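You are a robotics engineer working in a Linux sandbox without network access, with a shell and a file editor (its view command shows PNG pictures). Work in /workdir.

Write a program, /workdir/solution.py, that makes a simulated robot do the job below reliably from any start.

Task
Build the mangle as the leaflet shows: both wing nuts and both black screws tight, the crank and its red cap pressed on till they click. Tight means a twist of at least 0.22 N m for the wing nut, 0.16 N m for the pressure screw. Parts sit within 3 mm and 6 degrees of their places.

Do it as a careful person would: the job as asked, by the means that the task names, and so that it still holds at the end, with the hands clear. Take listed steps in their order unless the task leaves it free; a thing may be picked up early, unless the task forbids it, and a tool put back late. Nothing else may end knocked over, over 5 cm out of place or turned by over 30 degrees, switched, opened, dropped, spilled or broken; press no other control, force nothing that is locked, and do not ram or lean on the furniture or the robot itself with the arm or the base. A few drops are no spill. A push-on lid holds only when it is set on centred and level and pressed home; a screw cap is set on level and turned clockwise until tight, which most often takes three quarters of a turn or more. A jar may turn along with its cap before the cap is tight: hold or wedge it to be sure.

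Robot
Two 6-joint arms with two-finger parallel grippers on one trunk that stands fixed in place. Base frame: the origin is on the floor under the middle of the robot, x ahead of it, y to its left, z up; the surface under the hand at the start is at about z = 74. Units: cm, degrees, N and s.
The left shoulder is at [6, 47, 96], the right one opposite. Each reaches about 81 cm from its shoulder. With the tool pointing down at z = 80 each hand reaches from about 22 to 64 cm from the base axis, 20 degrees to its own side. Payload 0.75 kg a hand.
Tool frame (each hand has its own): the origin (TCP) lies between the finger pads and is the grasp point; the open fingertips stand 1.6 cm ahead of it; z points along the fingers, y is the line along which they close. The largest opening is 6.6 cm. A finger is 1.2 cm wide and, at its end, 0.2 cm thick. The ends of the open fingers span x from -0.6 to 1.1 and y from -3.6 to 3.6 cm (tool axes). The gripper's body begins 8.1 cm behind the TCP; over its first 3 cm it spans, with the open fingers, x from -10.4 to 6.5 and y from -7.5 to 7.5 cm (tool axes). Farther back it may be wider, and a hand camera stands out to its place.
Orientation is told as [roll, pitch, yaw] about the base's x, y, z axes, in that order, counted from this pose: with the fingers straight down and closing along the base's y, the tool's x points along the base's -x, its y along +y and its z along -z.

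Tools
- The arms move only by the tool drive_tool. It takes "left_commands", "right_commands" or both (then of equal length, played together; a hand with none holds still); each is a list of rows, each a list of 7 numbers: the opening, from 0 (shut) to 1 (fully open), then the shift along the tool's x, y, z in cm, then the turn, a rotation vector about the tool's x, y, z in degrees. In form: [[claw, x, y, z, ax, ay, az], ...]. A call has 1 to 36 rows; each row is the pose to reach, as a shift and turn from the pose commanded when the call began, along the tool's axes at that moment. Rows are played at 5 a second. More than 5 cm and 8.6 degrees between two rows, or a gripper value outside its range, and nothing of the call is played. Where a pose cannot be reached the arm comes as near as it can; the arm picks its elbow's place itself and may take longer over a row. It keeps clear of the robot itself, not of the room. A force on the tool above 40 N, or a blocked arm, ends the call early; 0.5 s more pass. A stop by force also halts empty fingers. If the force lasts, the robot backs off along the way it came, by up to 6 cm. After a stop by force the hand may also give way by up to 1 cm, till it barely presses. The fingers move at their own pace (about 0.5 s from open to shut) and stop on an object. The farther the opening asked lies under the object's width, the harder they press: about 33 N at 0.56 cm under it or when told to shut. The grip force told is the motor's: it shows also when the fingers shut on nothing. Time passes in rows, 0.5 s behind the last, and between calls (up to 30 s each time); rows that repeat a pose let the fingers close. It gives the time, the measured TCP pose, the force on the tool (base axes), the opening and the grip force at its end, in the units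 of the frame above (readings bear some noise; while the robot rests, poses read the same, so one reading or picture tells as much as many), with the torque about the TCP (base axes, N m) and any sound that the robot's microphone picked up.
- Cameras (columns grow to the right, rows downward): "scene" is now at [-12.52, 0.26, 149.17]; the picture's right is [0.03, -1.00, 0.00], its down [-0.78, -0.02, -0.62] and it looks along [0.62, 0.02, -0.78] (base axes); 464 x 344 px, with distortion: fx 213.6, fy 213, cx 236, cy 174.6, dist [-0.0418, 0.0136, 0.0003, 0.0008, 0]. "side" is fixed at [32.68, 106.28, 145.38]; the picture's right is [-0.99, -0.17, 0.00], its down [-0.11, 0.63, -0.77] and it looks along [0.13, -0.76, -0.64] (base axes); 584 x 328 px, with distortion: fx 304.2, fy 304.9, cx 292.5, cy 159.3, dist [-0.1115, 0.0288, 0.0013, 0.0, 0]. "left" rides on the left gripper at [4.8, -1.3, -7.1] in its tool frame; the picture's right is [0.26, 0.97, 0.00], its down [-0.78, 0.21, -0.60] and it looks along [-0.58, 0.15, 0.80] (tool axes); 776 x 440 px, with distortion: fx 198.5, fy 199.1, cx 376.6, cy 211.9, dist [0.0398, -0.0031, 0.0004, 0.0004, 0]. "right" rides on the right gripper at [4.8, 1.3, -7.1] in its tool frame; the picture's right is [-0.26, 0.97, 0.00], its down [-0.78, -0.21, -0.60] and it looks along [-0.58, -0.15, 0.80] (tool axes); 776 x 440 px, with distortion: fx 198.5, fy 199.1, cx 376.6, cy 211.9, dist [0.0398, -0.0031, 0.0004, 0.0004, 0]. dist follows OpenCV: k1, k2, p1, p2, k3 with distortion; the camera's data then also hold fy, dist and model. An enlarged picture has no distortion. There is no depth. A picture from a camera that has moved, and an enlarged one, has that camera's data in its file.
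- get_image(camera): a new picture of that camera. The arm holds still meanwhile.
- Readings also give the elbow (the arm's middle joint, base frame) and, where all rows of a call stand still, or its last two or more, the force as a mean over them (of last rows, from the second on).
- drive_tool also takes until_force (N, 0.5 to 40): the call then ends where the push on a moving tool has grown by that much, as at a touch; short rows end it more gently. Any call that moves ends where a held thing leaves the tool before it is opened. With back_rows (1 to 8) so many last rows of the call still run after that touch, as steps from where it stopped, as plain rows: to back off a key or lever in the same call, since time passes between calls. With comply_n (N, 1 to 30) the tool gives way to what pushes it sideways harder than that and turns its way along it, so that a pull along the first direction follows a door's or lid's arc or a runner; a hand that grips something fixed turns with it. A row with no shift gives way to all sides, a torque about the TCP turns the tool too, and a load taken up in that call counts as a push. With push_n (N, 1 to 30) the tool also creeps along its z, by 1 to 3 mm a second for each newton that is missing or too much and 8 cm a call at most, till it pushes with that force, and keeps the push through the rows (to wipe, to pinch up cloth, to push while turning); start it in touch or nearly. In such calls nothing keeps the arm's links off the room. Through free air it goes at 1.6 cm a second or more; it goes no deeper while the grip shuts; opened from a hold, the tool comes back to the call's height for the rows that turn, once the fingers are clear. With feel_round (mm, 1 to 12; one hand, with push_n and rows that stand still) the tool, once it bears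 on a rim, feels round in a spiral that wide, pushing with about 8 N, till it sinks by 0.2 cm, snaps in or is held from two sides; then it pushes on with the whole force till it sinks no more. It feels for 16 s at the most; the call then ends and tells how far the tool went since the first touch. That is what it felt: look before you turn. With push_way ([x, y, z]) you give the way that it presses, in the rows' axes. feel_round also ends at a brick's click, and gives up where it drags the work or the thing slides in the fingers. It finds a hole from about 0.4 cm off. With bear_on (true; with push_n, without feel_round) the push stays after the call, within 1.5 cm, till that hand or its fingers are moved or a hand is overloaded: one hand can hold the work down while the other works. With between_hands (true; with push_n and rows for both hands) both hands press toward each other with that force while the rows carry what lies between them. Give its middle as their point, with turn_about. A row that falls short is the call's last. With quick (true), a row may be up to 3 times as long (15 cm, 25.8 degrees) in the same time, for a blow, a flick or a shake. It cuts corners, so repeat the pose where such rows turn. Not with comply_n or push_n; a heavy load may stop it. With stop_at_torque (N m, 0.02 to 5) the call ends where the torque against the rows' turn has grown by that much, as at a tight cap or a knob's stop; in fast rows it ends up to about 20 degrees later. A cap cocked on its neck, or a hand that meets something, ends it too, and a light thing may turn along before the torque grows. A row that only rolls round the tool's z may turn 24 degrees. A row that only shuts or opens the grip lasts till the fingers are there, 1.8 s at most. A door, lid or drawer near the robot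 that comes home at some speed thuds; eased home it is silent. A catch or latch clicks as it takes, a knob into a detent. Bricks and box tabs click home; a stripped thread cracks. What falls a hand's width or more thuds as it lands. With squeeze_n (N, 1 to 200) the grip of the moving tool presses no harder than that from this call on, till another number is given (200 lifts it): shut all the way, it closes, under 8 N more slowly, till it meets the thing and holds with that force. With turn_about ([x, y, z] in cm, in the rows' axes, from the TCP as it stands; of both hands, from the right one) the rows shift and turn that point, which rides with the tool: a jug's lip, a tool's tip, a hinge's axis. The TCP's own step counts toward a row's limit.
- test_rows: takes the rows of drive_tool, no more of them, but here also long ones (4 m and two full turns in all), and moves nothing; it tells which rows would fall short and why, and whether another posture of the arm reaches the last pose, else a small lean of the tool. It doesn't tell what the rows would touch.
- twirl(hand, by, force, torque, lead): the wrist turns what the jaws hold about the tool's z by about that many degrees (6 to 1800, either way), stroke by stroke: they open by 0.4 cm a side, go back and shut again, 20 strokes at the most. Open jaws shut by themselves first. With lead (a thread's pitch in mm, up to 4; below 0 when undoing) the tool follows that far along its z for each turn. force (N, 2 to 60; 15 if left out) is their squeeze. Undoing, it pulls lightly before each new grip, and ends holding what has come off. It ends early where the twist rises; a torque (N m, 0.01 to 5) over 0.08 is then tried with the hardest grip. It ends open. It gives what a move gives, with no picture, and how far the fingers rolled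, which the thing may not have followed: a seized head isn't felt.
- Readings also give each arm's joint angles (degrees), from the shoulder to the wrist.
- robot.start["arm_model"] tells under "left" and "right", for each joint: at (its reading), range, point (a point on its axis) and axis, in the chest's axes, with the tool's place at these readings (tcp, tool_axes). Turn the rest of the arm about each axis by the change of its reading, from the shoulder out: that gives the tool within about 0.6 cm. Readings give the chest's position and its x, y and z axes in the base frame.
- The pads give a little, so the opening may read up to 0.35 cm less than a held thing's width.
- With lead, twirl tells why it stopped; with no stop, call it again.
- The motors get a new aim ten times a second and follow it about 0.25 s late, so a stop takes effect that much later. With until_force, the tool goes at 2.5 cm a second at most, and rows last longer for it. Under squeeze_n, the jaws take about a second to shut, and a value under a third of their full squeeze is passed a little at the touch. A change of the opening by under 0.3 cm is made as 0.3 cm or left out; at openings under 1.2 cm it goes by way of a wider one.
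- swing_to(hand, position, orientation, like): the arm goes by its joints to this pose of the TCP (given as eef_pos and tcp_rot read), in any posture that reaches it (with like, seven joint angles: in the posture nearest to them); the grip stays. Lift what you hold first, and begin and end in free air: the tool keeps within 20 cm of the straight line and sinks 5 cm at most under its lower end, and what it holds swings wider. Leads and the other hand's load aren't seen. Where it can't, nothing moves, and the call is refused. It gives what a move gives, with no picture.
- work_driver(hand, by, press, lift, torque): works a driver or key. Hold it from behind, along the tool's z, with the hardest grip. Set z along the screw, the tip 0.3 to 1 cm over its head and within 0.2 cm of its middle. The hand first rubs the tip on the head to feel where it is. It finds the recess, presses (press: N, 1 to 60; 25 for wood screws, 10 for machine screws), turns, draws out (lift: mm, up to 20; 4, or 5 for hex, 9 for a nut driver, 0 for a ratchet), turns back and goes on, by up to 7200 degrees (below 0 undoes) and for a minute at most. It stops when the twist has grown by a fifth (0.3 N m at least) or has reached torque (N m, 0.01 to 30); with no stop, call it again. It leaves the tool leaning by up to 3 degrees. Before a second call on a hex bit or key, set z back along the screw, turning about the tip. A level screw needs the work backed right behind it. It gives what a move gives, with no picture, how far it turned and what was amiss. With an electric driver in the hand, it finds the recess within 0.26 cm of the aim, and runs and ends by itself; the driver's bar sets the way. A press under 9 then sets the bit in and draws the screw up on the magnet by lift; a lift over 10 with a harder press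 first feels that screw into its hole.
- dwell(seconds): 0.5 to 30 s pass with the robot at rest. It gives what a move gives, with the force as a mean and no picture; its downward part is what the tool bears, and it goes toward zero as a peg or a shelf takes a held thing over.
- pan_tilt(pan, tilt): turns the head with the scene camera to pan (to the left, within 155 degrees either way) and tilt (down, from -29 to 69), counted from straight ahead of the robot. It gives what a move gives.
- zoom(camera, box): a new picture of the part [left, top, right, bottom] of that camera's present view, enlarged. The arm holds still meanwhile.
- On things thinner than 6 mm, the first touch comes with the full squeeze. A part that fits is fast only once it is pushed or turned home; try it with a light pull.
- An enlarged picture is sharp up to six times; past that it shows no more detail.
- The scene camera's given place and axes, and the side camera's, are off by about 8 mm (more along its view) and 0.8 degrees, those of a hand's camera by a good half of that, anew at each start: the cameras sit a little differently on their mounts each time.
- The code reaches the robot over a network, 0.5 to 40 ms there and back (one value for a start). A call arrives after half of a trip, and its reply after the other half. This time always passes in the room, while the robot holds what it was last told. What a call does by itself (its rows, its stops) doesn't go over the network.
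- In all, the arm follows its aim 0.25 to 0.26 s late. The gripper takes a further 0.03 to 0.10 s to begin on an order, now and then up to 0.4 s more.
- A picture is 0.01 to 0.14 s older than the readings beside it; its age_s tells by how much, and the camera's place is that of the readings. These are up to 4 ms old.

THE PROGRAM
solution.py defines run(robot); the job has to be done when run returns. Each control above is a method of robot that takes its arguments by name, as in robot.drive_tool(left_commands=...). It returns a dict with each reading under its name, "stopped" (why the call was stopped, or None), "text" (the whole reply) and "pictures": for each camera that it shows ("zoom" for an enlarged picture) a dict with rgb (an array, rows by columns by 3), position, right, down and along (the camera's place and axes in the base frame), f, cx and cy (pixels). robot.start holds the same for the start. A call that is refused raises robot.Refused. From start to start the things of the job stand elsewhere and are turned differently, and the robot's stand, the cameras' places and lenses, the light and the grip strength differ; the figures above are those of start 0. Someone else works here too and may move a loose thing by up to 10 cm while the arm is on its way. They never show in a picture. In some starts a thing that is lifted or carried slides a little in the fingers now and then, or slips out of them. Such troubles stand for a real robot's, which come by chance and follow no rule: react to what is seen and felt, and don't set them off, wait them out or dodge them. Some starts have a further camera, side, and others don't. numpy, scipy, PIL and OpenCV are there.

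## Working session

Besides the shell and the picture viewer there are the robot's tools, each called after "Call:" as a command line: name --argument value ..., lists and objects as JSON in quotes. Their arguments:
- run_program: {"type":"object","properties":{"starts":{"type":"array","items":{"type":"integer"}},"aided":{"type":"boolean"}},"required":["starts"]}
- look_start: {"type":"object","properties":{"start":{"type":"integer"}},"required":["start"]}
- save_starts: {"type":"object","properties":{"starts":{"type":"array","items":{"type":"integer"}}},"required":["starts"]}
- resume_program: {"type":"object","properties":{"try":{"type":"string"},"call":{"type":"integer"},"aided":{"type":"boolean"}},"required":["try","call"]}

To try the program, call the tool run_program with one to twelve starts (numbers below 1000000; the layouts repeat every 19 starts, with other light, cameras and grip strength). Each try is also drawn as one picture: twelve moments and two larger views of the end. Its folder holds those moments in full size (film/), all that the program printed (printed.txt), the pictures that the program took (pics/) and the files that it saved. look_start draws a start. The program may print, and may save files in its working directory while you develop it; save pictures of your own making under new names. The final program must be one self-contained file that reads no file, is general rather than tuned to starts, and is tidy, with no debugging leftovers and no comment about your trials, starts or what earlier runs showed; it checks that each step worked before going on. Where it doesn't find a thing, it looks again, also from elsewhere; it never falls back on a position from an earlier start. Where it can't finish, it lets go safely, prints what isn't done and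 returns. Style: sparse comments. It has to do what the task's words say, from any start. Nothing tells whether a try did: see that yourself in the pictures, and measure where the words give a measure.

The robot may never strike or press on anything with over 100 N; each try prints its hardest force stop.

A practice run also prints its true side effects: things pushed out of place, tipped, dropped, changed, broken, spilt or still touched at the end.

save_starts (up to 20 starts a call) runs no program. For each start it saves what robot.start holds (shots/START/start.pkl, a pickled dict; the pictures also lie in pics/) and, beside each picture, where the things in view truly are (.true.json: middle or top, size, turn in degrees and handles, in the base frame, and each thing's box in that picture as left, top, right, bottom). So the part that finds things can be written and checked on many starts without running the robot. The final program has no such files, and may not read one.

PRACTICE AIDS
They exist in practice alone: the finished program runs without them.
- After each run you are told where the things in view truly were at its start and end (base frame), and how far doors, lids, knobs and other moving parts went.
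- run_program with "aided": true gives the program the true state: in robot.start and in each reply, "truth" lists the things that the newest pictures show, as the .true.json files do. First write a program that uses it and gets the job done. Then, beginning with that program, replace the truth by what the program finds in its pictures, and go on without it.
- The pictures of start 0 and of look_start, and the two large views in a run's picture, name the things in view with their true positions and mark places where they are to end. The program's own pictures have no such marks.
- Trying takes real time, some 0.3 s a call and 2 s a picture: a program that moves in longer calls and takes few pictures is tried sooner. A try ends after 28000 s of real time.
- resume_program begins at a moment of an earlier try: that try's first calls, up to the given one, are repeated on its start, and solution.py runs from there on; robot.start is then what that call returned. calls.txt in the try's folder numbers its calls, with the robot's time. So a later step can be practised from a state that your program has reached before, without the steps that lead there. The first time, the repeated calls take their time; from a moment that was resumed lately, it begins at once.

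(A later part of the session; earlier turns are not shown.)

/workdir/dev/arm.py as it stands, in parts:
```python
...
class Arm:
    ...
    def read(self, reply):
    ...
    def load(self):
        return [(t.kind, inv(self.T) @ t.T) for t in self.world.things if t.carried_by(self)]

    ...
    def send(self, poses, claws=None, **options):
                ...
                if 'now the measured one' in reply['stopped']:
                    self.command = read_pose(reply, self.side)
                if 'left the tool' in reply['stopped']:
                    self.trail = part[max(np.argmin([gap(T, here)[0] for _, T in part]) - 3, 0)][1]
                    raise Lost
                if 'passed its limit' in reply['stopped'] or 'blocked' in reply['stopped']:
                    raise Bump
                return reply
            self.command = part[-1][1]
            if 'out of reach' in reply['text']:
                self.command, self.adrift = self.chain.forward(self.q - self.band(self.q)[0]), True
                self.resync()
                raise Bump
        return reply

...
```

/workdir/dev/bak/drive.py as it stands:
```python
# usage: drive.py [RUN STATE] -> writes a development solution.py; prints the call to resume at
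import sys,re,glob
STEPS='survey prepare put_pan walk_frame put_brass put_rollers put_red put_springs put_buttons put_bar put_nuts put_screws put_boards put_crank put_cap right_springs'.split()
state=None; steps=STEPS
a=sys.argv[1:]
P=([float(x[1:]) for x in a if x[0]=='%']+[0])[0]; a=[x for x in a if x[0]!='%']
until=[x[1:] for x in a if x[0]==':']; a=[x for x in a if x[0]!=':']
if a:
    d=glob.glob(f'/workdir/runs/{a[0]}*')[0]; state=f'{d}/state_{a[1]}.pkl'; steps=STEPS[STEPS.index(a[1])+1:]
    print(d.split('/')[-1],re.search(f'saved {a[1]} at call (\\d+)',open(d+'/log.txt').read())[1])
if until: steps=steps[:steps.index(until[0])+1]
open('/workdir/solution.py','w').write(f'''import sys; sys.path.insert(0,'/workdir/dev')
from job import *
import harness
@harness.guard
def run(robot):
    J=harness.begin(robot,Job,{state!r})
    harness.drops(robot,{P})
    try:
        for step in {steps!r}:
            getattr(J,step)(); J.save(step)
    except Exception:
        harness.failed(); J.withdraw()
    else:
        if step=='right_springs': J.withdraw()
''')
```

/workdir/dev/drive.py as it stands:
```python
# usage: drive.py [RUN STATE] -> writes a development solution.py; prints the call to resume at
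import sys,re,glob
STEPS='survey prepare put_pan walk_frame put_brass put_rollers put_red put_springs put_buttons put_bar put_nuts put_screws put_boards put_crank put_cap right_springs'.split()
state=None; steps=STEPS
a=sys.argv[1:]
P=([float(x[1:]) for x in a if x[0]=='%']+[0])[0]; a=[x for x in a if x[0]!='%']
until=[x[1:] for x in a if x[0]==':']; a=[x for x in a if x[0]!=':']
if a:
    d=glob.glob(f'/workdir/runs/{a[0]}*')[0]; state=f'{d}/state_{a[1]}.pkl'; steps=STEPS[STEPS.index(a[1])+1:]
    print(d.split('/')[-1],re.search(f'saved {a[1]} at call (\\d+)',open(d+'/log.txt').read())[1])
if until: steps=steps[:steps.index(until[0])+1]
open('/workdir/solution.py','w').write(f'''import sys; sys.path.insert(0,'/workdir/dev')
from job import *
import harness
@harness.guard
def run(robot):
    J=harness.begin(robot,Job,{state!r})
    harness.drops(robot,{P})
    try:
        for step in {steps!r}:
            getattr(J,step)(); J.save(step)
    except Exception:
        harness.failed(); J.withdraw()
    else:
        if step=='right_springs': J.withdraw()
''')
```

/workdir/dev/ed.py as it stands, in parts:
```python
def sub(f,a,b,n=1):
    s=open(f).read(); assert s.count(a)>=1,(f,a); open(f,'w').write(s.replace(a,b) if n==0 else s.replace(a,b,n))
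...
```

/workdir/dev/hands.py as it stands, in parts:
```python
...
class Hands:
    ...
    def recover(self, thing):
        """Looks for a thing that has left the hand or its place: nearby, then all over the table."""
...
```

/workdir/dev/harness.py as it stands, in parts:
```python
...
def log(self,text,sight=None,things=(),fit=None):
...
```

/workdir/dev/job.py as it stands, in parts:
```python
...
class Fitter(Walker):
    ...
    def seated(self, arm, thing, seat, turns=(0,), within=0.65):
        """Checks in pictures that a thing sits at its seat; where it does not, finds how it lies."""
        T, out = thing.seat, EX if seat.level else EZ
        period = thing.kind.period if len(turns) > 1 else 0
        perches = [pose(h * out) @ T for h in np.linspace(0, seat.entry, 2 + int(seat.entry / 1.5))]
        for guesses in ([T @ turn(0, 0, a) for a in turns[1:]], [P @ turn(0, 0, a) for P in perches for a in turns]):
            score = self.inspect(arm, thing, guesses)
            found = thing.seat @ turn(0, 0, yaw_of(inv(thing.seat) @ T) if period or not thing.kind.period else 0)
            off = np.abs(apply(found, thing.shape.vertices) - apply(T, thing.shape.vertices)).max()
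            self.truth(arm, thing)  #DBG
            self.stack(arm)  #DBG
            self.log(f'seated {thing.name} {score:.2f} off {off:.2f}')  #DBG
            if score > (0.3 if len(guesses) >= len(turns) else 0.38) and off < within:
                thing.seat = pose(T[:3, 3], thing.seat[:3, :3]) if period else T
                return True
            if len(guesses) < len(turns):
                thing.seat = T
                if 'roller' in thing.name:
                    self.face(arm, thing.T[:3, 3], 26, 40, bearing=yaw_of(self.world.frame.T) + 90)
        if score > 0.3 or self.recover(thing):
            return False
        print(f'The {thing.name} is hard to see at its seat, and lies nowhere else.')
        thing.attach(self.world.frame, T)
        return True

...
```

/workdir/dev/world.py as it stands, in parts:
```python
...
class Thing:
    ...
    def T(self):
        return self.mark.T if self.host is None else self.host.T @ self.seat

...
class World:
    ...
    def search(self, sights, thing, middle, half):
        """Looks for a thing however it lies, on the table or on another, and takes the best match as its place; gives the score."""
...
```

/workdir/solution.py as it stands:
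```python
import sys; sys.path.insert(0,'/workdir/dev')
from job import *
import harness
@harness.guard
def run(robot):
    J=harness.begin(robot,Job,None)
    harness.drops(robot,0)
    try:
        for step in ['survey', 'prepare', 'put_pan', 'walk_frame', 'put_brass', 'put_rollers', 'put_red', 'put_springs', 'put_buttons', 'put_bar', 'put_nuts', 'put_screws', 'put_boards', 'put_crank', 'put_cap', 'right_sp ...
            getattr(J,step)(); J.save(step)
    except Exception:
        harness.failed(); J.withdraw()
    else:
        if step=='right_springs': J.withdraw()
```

```bash
cd /workdir/dev; cat > /tmp/e.py <<'EOF'
import sys; sys.path.insert(0,'/workdir/dev')
from ed import *
sub('arm.py','''            self.command = part[-1][1]
            if 'out of reach' in reply['text']:''','''            self.command = part[-1][1]
            if self.opening < 0.08 and self.load():
                self.trail = part[0][1]
                raise Lost
            if 'out of reach' in reply['text']:''')
sub('job.py','''            if score > (0.3 if len(guesses) >= len(turns) else 0.38) and off < within:''','''            if score > (0.36 if len(guesses) >= len(turns) else 0.42) and off < within:''')
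sub('job.py','''        if score > 0.3 or self.recover(thing):''','''        if score > 0.36 or self.recover(thing):''')
EOF
python /tmp/e.py; grep -h "take pan" ../runs/07[46]*/log.txt | grep -o "opening [0-9.]*" | sort | uniq -c; python - <<'EOF'
import re,glob
import numpy as np
# least opening read while the pan is held
v=[]
for d in glob.glob('/workdir/runs/07[46]*'):
    L=open(d+'/log.txt').read(); T=open(d+'/texts.txt').read().split('\n#')
    for m in re.finditer(r'\[(\d+) \d+s\] take pan (\w+)',L):
        n=int(m[1]); o=[float(x[1]) for t in T[n-1:n+7] for x in [re.search(m[2]+r'_opening: (\S+)',t)] if x]; v.append(min(o))
print(np.sort(v))
EOF
python build.py; python -c "
import ast,sys
src=open('/workdir/solution.py').read(); t=ast.parse(src)
import re,collections
names=collections.Counter(re.findall(r'\w+',src))
for n in ast.walk(t):
    if isinstance(n,(ast.FunctionDef,ast.ClassDef)) and names[n.name]<2 and not n.name.startswith('__'): print('unused',n.name)
    if isinstance(n,(ast.Import,ast.ImportFrom)):
        for a in n.names:
            if names[a.asname or a.name]<2: print('unused import',a.name)
for n in t.body:
    if isinstance(n,ast.Assign):
        for x in ast.walk(n.targets[0]):
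            if isinstance(x,ast.Name) and names[x.id]<2: print('unused',x.id)
print([l for l in src.split('\n') if 'self.log' in l or 'truth' in l or 'DBG' in l])
"; wc -l /workdir/solution.py geo.py vis.py shapes.py world.py arm.py hands.py walk.py job.py
```

```text
      3 opening 0.2
      5 opening 0.21
     17 opening 0.22
     10 opening 0.23
[0.   0.   0.   0.   0.2  0.2  0.21 0.21 0.21 0.21 0.21 0.22 0.22 0.22
 0.22 0.22 0.22 0.22 0.22 0.22 0.22 0.22 0.22 0.22 0.22 0.22 0.23 0.23
 0.23 0.23 0.23 0.23 0.23 0.23 0.23]
3041 lines
unused run
[]
  3040 /workdir/solution.py
   163 geo.py
   433 vis.py
   197 shapes.py
   353 world.py
   345 arm.py
   729 hands.py
   239 walk.py
   655 job.py
  6154 total
```

Call:
run_program --starts '[100,101]'

```text
start 100: the program ran to its end; ended at 555 s after 423 calls; force stops 6, the hardest at 61 N; side effects: none; picture: runs/077_start100/film.png
truly, at the start (base frame, cm): mangle frame middle [57.1, 7.9, 83.8], turned -93.0 degrees; drip pan middle [60.8, -27.1, 75.0], turned -94.0 degrees; drive roller middle [51.7, 30.2, 76.8], turned -95.0 degrees; pressure roller middle [50.9, 37.9, 76.8], turned -95.0 degrees; top bar middle [33.2, 10.6, 75.3], turned -91.0 degrees; brass bearing middle [31.3, -7.6, 75.1], turned -102.0 degrees; sliding bearing middle [37.2, -8.2, 75.7], turned -83.0 degrees; coil spring middle [34.5, -21.0, 75.4], turned -115.0 degrees; spring button middle [30.3, -19.0, 74.7], turned -101.0 degrees; feed board middle [50.4, 47.1, 74.5], turned -2.0 degrees; brass bearing middle [43.3, -2.5, 75.1], turned -108.0 degrees; sliding bearing middle [32.5, -14.6, 75.7], turned -97.0 degrees; coil spring middle [37.9, -14.0, 75.4], turned -109.0 degrees; spring button middle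 [32.8, -30.1, 74.7], turned -71.0 degrees; feed board middle [52.2, 57.1, 74.5], turned 1.0 degrees; wing nut middle [37.2, -4.0, 75.0], turned 14.0 degrees
truly, at the end (base frame, cm): mangle frame middle [36.3, 13.8, 83.8], turned -108.0 degrees; drip pan middle [36.3, 13.9, 76.6], turned -108.0 degrees; drive roller middle [51.7, 30.2, 76.8], turned -95.0 degrees; pressure roller middle [50.9, 37.9, 76.8], turned -95.0 degrees; top bar middle [45.1, 68.5, 75.3], turned 0.0 degrees; brass bearing middle [31.3, -7.6, 75.1], turned -102.0 degrees; sliding bearing middle [37.2, -8.2, 75.7], turned -83.0 degrees; coil spring middle [34.5, -21.0, 75.4], turned -115.0 degrees; spring button middle [30.3, -19.0, 74.7], turned -101.0 degrees; feed board middle [50.4, 47.1, 74.5], turned -2.0 degrees; brass bearing middle [34.4, 58.3, 75.1], turned -30.0 degrees; sliding bearing middle [32.5, -14.6, 75.7], turned -97.0 degrees; coil spring middle [37.9, -14.0, 75.4], turned -109.0 degrees; spring button middle [32.8, -30.1, 74.7], turned -71.0 degrees; feed board middle [52.2, 57.1, 74.5], turned 1.0 degrees; wing nut middle [37.2, -4.0, 75.0], turned 14.0 degrees
Stopped (Trouble('the frame could not be brought within reach')). Not done: bringing the frame within reach, brass bearings, rollers, red bearings, springs, buttons, top bar, wing nuts, pressure screws, feed boards, crank, red cap, setting the springs upright.

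start 101: the program ran to its end; ended at 1846 s after 1216 calls; force stops 3, the hardest at 53 N; side effects: none; picture: runs/077_start101/film.png
truly, at the start (base frame, cm): mangle frame middle [56.8, 19.6, 83.8], turned -103.0 degrees; drip pan middle [64.0, -14.5, 75.0], turned -102.0 degrees; drive roller middle [53.5, 40.0, 76.8], turned -83.0 degrees; pressure roller middle [51.1, 47.3, 76.8], turned -83.0 degrees; top bar middle [37.1, 19.4, 75.3], turned -100.0 degrees; brass bearing middle [30.1, -0.6, 75.1], turned -89.0 degrees; sliding bearing middle [51.9, -4.5, 75.7], turned -87.0 degrees; coil spring middle [40.2, -6.5, 75.4], turned -69.0 degrees; spring button middle [36.2, -10.8, 74.7], turned -91.0 degrees; feed board middle [50.0, 56.1, 74.5], turned 0.0 degrees; brass bearing middle [33.3, -6.3, 75.1], turned -83.0 degrees; sliding bearing middle [39.3, 0.8, 75.7], turned -95.0 degrees; coil spring middle [37.3, -20.3, 75.4], turned -91.0 degrees; spring button middle [35.9, -16.1, 74.7], turned -124.0 degrees; feed board middle [57.9, 64.6, 74.5], turned 5.0 degrees; wing nut middle [46.8, 2.4, 75.0], turned 7.0 degrees
truly, at the end (base frame, cm): mangle frame middle [41.5, 22.9, 83.8], turned -94.0 degrees; drip pan middle [41.4, 23.0, 76.6], turned 86.0 degrees; drive roller middle [41.4, 21.7, 80.4], turned 177.0 degrees; pressure roller middle [41.6, 23.1, 84.3], turned 176.0 degrees; top bar middle [41.5, 22.9, 91.9], turned -94.0 degrees; brass bearing middle [42.1, 33.5, 79.7], turned -94.0 degrees; sliding bearing middle [40.9, 12.5, 85.6], turned 86.0 degrees; coil spring middle [42.3, 33.5, 87.5], turned -14.0 degrees; spring button middle [42.2, 33.5, 89.1], turned -36.0 degrees; feed board middle [47.2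, 22.5, 81.7], turned 86.0 degrees; brass bearing middle [40.8, 12.5, 79.7], turned -94.0 degrees; sliding bearing middle [42.2, 33.4, 85.6], turned -94.0 degrees; coil spring middle [40.9, 12.5, 87.5], turned -35.0 degrees; spring button middle [40.9, 12.5, 89.0], turned -68.0 degrees; feed board middle [35.8, 23.2, 81.7], turned -94.0 degrees; wing nut middle [39.1, 33.6, 92.8], turned -135.0 degrees
The mangle is built.
```

```bash
cd /workdir/dev; cp /workdir/solution.py /workdir/dev/clean_077.txt; ls ../runs/077_start100 ../runs/077_start100/pics | head -30; wc -l ../runs/077_start100/calls.txt; head -5 ../runs/077_start100/calls.txt; grep -n -i "stop\|force" ../runs/077_start10*/calls.txt | head -30 | cut -c1-250
```

```text
../runs/077_start100:
calls.txt
film
film.png
pics
printed.txt
solution.py

../runs/077_start100/pics:
000_left.json
000_left.png
000_right.json
000_right.png
000_scene.json
000_scene.png
000_side.json
000_side.png
008_scene.json
008_scene.png
009_zoom.json
009_zoom.png
010_zoom.json
010_zoom.png
011_zoom.json
011_zoom.png
012_zoom.json
012_zoom.png
013_zoom.json
013_zoom.png
014_zoom.json
423 ../runs/077_start100/calls.txt
1 6.4 s drive_tool
2 7.2 s swing_to
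3 12.3 s drive_tool
4 13.1 s swing_to
5 14.2 s pan_tilt
```

```bash
cd /workdir/dev; cat walk.py
```

```text
from hands import *

# ---------------------------------------------------------------- bringing the frame within reach

BRACKET_LOAD = 13.0
FOOT = np.array([(x, k * 7.7) for x in np.linspace(-12.2, 12.2, 15) for k in (1, -1)]
                + [(k * 12.2, y) for y in np.linspace(-6, 6, 8) for k in (1, -1)])
HORNS = np.array([(-WALL_X, -7.0), (WALL_X, -7.0)])
# along the wall, height, lean and merit of the grasps for towing: on a bracket, or else on the post above it
TOW_HOLDS = [(-7.0, 6.4, lean, lean / 20) for lean in (25, 35, 45, 55, 65)] + [(-3.0, 12.4, lean, -1.5) for lean in (0, 15)]
LEFT_WRISTS = np.array([(k * WALL_X, 0, 45.9) for k in (1, -1)] + [(k * WALL_X, k * STUD_Y, 43.6) for k in (1, -1)]
                       + [(0, 12.0, 30.4)])
RIGHT_WRISTS = np.array([(33.0, 0, 13.4), (39.0, 0, 13.4)])
DRIVE_Z = 6.4


def state_of(T):
    return np.array([T[0, 3], T[1, 3], yaw_of(T)])


def stand(state):
    return flat(state[0], state[1], TABLE, state[2])


def placed(states, points):
    """Points of the frame in the base frame, for many states (x, y, yaw) of it."""
    a = np.radians(states[..., 2:])
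    x, y = points[..., 0], points[..., 1]
    return np.stack([states[..., :1] + np.cos(a) * x - np.sin(a) * y, states[..., 1:2] + np.sin(a) * x + np.cos(a) * y], -1)


def towed(states, horns, swings, slides, steps=6):
    """The states that the frame passes while a lifted bracket is swung round the far corner and drawn away from it."""
    s = np.arange(1, steps + 1)[:, None] / steps
    pivots = placed(states, -horns[:, None])
    turned = np.concatenate([pivots + 0 * s, states[:, None, 2:] + swings[:, None, None] * s], 2)
    middles = horns[:, None] * (1 + slides[:, None, None] * s / np.linalg.norm(HORNS[0]))
    return np.concatenate([placed(turned, middles[:, :, None])[:, :, 0], turned[..., 2:]], 2)


def reserve(arm, states, wrists):
    """How much reach an arm has left at the worst of some places for its wrist."""
    across = np.linalg.norm(placed(states, wrists) - arm.chain.base[:2], axis=-1)
    return arm.chain.upper + arm.chain.fore - np.hypot(across, TABLE + wrists[:, 2] - arm.chain.base[2]).max(-1)


def shaft_grasp(x, lean=20):
    """The tool's pose, in the frame's axes, with its pads round the drive shaft."""
    return upright(x, 0, DRIVE_Z, 180, 90 - lean) @ shift(-PAD_X, 0, -1.0)


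class Walker(Hands):
    def reach_left(self, states):
        return np.minimum(reserve(self.left, states, LEFT_WRISTS), reserve(self.right, states, RIGHT_WRISTS))

    def elbow_room(self, skip=()):
        """A function that gives the frame's clearance in each of its states."""
        cloud = self.world.cloud(self.world.parts_of(self.world.frame) + list(skip))
        low, high = self.free_map(cloud[cloud[:, 2] < TABLE + 1.7]), self.free_map(cloud)
        return lambda states: np.minimum(low(placed(states, FOOT)).min(-1), high(placed(states, FOOT * (0.92, 0.83))).min(-1))

    def small_things(self):
        return [t for t in self.world.things if t.mark and t.name in HOLDS and t.kind.size < 6]

    def corridor(self, goal):
        """Points on the stretch of table that the frame sweeps on its way."""
        here = state_of(self.world.frame.T)
        inner = np.mgrid[-12.2:12.3:1.22, -7.7:7.8:1.1].reshape(2, -1).T
        points = placed(here + np.linspace(0, 1, 8)[:, None] * (goal - here), inner).reshape(-1, 2)
        return np.c_[points, np.full(len(points), TABLE)]

    def hindrances(self, state, margin=0.0):
        """The small things to be moved before the frame goes here; None if the job could not be done here."""
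        frame, F = self.world.frame, stand(state)
        qs = [self.right.solve(F @ shaft_grasp(x)) for x in (13, 19)]
        if any(q is None or abs(q[4]) < 15 for q in qs):
            return None
        kept, swept = frame.mark, cKDTree(self.corridor(state)[:, :2])
        frame.lay(shift(0, margin, 0) @ F)
        rollers = all(self.options(self.left, t, grasps(t.name), first=True)
                      for t in self.world.things if t.mark and 'roller' in t.name)
        frame.lay(F)
        near = [(swept.query(apply(t.T, t.kind.cloud)[:, :2])[0].min(), t) for t in self.small_things() if rollers]
        found = [t for d, t in near if d < 1.0 or d < 9 and not self.can_shift(t)]
        frame.mark = kept
        return found if rollers and all(self.can_shift(t) for t in found) else None

    def choose_stand(self, inertia=1.0):
        """The state to bring the frame to, which may be its present one, and the things to move first."""
        here, small = state_of(self.world.frame.T), self.small_things()
        states = np.mgrid[28:60:1.0, here[1] - 16:here[1] + 17:1.0, -135:-64:5].reshape(3, -1).T
        states = np.vstack([here, states[self.reach_left(states) > 0.8]])
        reach, room = self.reach_left(states), self.elbow_room(small)(states)
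        walls = placed(states, np.array([(WALL_X, y) for y in (-4, 0, 4)]))
        crowd = sum(np.linalg.norm(walls - t.T[:2, 3], axis=2).min(1) < 8.5 for t in small)
        effort = np.linalg.norm((states - here) * (0.6, 1, 0.2), axis=1)
        lever = np.abs(((placed(states, EY[None])[:, 0] - states[:, :2]) * (states[:, :2] - self.right.chain.base[:2])).sum(1))
        value = (1.2 * np.minimum(reach, 3) + 0.8 * np.minimum(room, 2.5) - 0.1 * effort - 0.25 * crowd
                 - inertia * (effort > 0) - 0.3 * np.maximum(lever - 32, 0))
        value[(room < np.where(effort > 0, 1.0, 0.2)) | (reach < 0.7)] = -np.inf
        for _ in range(80):
            state = states[value.argmax()]
            if np.isinf(value.max()):
                break
            found = self.hindrances(state, 0.0 if (state == here).all() else 1.0)
            if found is not None:
                return state, found
            value[np.abs((states - state) * (1, 1, 0.2)).sum(1) < 1.5 * (value.argmax() > 0) + 1e-6] = -np.inf
        raise Trouble('no place for the frame within reach')

    def horn_reach(self, states, horns):
        """How much reach the left arm has left for taking a bracket, at the best lean that keeps it off the deck."""
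        leans = np.radians([25, 38, 50, 62])
        spots = placed(states[:, :, None], (horns[:, None] - np.outer(np.sin(leans), (0, 20)))[:, None, :, None])[..., 0, :]
        across = np.linalg.norm(spots - self.left.chain.base[:2], axis=-1)
        spare = self.left.chain.upper + self.left.chain.fore - np.hypot(across, 24 * np.cos(leans) - 14)
        return np.where(spots[..., 0] > DECK[0, 0] + 1.5, spare, -9).min(1).max(-1)

    def plan_tows(self, goal, slack):
        """First pulls of the best ways to a goal: the bracket to take and the frame's poses on the way.
        The arm is too weak across its reach to slide the frame there."""
        here, base = state_of(self.world.frame.T), self.left.chain.base[:2]
        clearance = self.elbow_room()
        need = min(clearance(here), clearance(goal), 1.3) - 0.1
        moves = np.array([(k, j * swing, slide) for k in (0, 1) for swing in (1.5, 4, 7, 10, 14, 19, 25, 32) for j in (1, -1)
                          for slide in (-3, -1.5, 0, 1.5, 3, 5, 8)])
        states, firsts, spent, ends = here[None], np.array([-1]), np.zeros(1), {}
        for depth in range(8):
            i, j = (a.ravel() for a in np.mgrid[:len(states), :len(moves)])
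            horns = HORNS[moves[j, 0].astype(int)]
            paths = towed(states[i], horns, *moves[j, 1:].T)
            off = np.linalg.norm((paths[:, -1] - goal) * (1, 1, 0.25), axis=1)
            way, at = placed(paths[:, 2], horns[:, None])[:, 0] - paths[:, 2, :2], paths[:, 2, :2] - base
            lever = np.abs(way[:, 0] * at[:, 1] - way[:, 1] * at[:, 0]) / np.linalg.norm(HORNS[0])
            cost = spent[i] + 0.7 + 0.01 * np.abs(moves[j, 1]) + np.abs(moves[j, 2]) * (0.05 + 50 * (lever > 33))
            k = np.argsort(off + cost)[:6000]
            room = clearance(paths[k]).min(1)
            reach = self.horn_reach(np.stack([states[i[k]], paths[k, -1]], 1), horns[k])
            keep = (room >= need) & (reach > slack) & (cost[k] < 50)
            k, room = k[keep], room[keep]
            if not len(k):
                break
            cost[k] += 0.5 * np.maximum(2.5 - room, 0)
            first = np.where(firsts[i] < 0, j, firsts[i])
            for n in k[:600]:
                ends[first[n]] = min(ends.get(first[n], 1e9), 2 * off[n] + cost[n])
            k = k[np.sort(np.unique(np.round(paths[k, -1] * (0.8, 0.8, 0.3)), axis=0, return_index=True)[1])][:160]
            states, firsts, spent = paths[k, -1], first[k], cost[k]
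        for j in sorted(ends, key=ends.get):
            horn = HORNS[int(moves[j, 0])]
            yield horn, [stand(s) for s in towed(here[None], horn[None], *moves[j, 1:, None])[0]]

    def horn_grasp(self, horn, path):
        frame, arm = self.world.frame, self.left
        cloud = self.world.cloud(self.world.parts_of(frame))
        own = apply(frame.T, frame.kind.cloud)
        best = (-1e9, None)
        for (y, z, lean, merit), k in product(TOW_HOLDS, (1, -1)):
            G = upright(horn[0], y, z, 90 * k, lean * k) @ shift(-PAD_X, 0, -0.4)
            values = [self.rate(arm, frame.T @ G, np.vstack([cloud, own]), 3.6)]
            values += [self.rate(arm, F @ G, cloud, 3.6) for F in (path[len(path) // 2], path[-1])]
            lead = pose(1.5 * unit(((path[-1] - frame.T) @ G)[:3, 3]) + EZ) @ path[-1] @ G
            values.append(None if arm.room(lead, DECK, 0)[0] < 0.5 or arm.spare(lead) < 0.5 else 99)
            if None not in values and min(values) + merit > best[0]:
                best = (min(values) + merit, G)
        return best[1]

    def tow(self, G, path):
        """Draws the frame over the table by one of its brackets, taking some of its weight."""
        frame, arm = self.world.frame, self.left
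        self.use(arm)
        planned = frame.T
        arm.travel(backed(frame.T @ G, 6), 3.6)
        self.locate(arm)
        if gap(planned, frame.T)[0] > 1.5:
            return
        path = [frame.T @ inv(planned) @ F for F in path]
        arm.line(frame.T @ G)
        arm.settle(frame.T @ G, 0.15, tries=2)
        arm.grip(0, 60)
        self.log(f'tow {"LR"[int(G[0, 3] > 0)]} {angle(G[:3, 2], -EZ):.0f} to {state_of(path[-1])}')  #DBG
        path = list(takewhile(lambda F: arm.reaches(raised(F @ G, 1.2)), path))
        if 0.9 < arm.opening < 1.8 and path:
            start, end = arm.T, raised(path[-1] @ G, 0.4)
            with suppress(Bump, Barred, Lost):
                for arm.burden in (0.5 * BRACKET_LOAD, BRACKET_LOAD, 1.25 * BRACKET_LOAD):
                    arm.line(raised(start, 0.4), learn=False)
                    self.log(f'lifted {arm.burden} {(arm.T - start)[:3, 3]} {gap(arm.T, start)[1]:.1f} f {arm.force}')  #DBG
                    if (arm.T - start)[2, 3] > 0.3:
                        break
                arm.trace([raised(F @ G, 0.4) for F in path], False)
                for _ in range(3):
                    short = (end - arm.T)[:3, 3]
                    self.log(f'towed {short} f {arm.force} {arm.opening}')  #DBG
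                    if np.linalg.norm(short) < 0.6 or np.linalg.norm(arm.force[:2]) > 22:
                        break
                    arm.send([pose(short * s * min(1.1, 2.0 / np.linalg.norm(short))) @ arm.command for s in (0.5, 1)])
            arm.burden = 0.0
            arm.line(raised(arm.T, (start - arm.T)[2, 3]), 0.3, False)
            self.log(f'relaxed {(end - arm.T)[:3, 3]} f {arm.force} {arm.opening}')  #DBG
            reached = min([frame.T] + path, key=lambda F: gap(F @ G, arm.T)[0])
            frame.lay(pose((arm.T - reached @ G)[:3, 3] * (1, 1, 0)) @ reached)
        arm.grip(3.6)
        arm.line(backed(arm.T, 6))
        guess = frame.T  #DBG
        horn = shift(*G[:3, 3])
        self.locate(arm, [frame.T @ horn @ turn(0, 0, a) @ inv(horn) for a in (-12, -8, -4, 4, 8, 12)])
        self.log(f'frame {state_of(frame.T)} off the guess {untwist(inv(guess) @ frame.T)[[0, 1, 5]]}')  #DBG

    def park(self, thing, goal):
        """Moves a thing to the left, out of the way of the frame and of the hands that will work on it."""
        around = apply(stand(goal), np.mgrid[-19:26:1.0, -17:14:1.0, :1].reshape(3, -1).T)
        avoid = np.vstack([self.corridor(goal), around])
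        self.shift_thing(thing, lambda place: self.options(self.left, thing, grasps(thing.name), place, True),
                         avoid=avoid, leftward=0.06)

    def walk_frame(self):
        """Walks the frame, bracket by bracket, to where the hands can work on all of it."""
        frame, slack = self.world.frame, 1.2
        for count in range(20):
            here = state_of(frame.T)
            goal, hindrances = self.choose_stand(1.0 + 0.15 * count)
            self.log(f'walk {here} reach {self.reach_left(here):.1f} goal {goal} {self.reach_left(goal):.1f}')  #DBG
            for thing in hindrances:
                self.park(thing, goal)
            if (goal == here).all():
                return
            tows = ((n, self.horn_grasp(horn, path), path) for n, (horn, path) in enumerate(self.plan_tows(goal, slack)))
            n, G, path = next((tow for tow in tows if tow[1] is not None), (0, None, None))
            slack = min(slack + 0.5, 3.0) if n else slack
            if G is None:
                break
            try:
                self.tow(G, path)
            except (Bump, Barred):
                self.back_off()
            except Lost:
                self.regain(frame)
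        raise Trouble('the frame could not be brought within reach')
```

View /workdir/runs/077_start100/film.png

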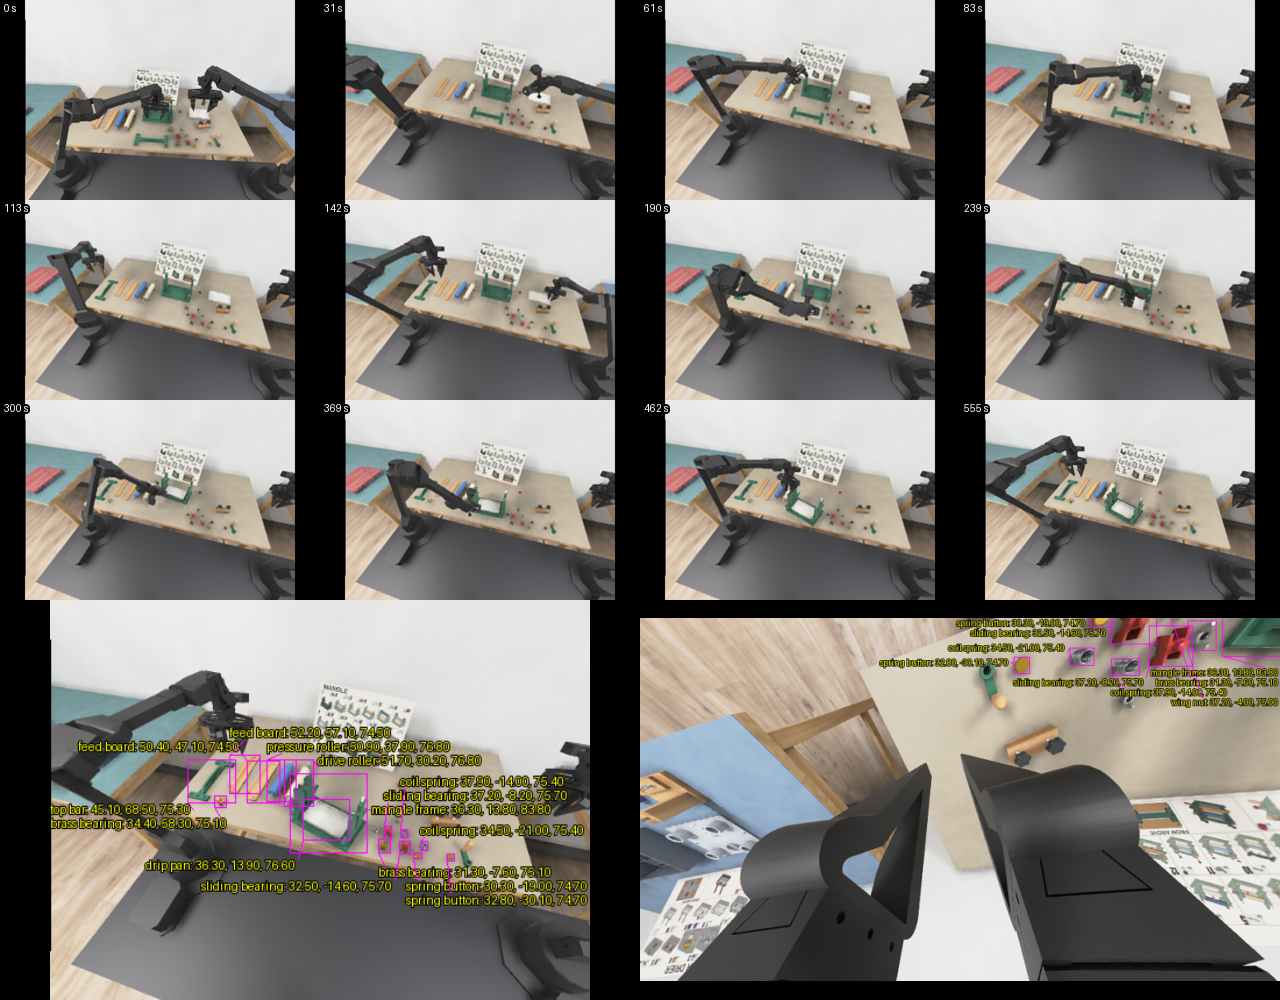

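```bash
cd /workdir/dev; python drive.py :walk_frame; cat wk
```

```text
#!/bin/bash
./lg $1 | sed '/saved walk_frame/q' | grep -a "\] walk\|\] tow\|lifted 16\|\] frame \|stopped\|note\|recover\|shift\|Trouble\|failed" | sed 's/^\[[0-9]* [0-9]*s\] //; s/\(\.[0-9]\)[0-9]/\1/g; s/ goal.*//; s/frame .* off the guess/off/; s/  */ /g; s/lifted 16.2/up/' | awk '/^walk/{printf "\n"} {printf "%s | ",substr($0,1,70)}' ; echo
```

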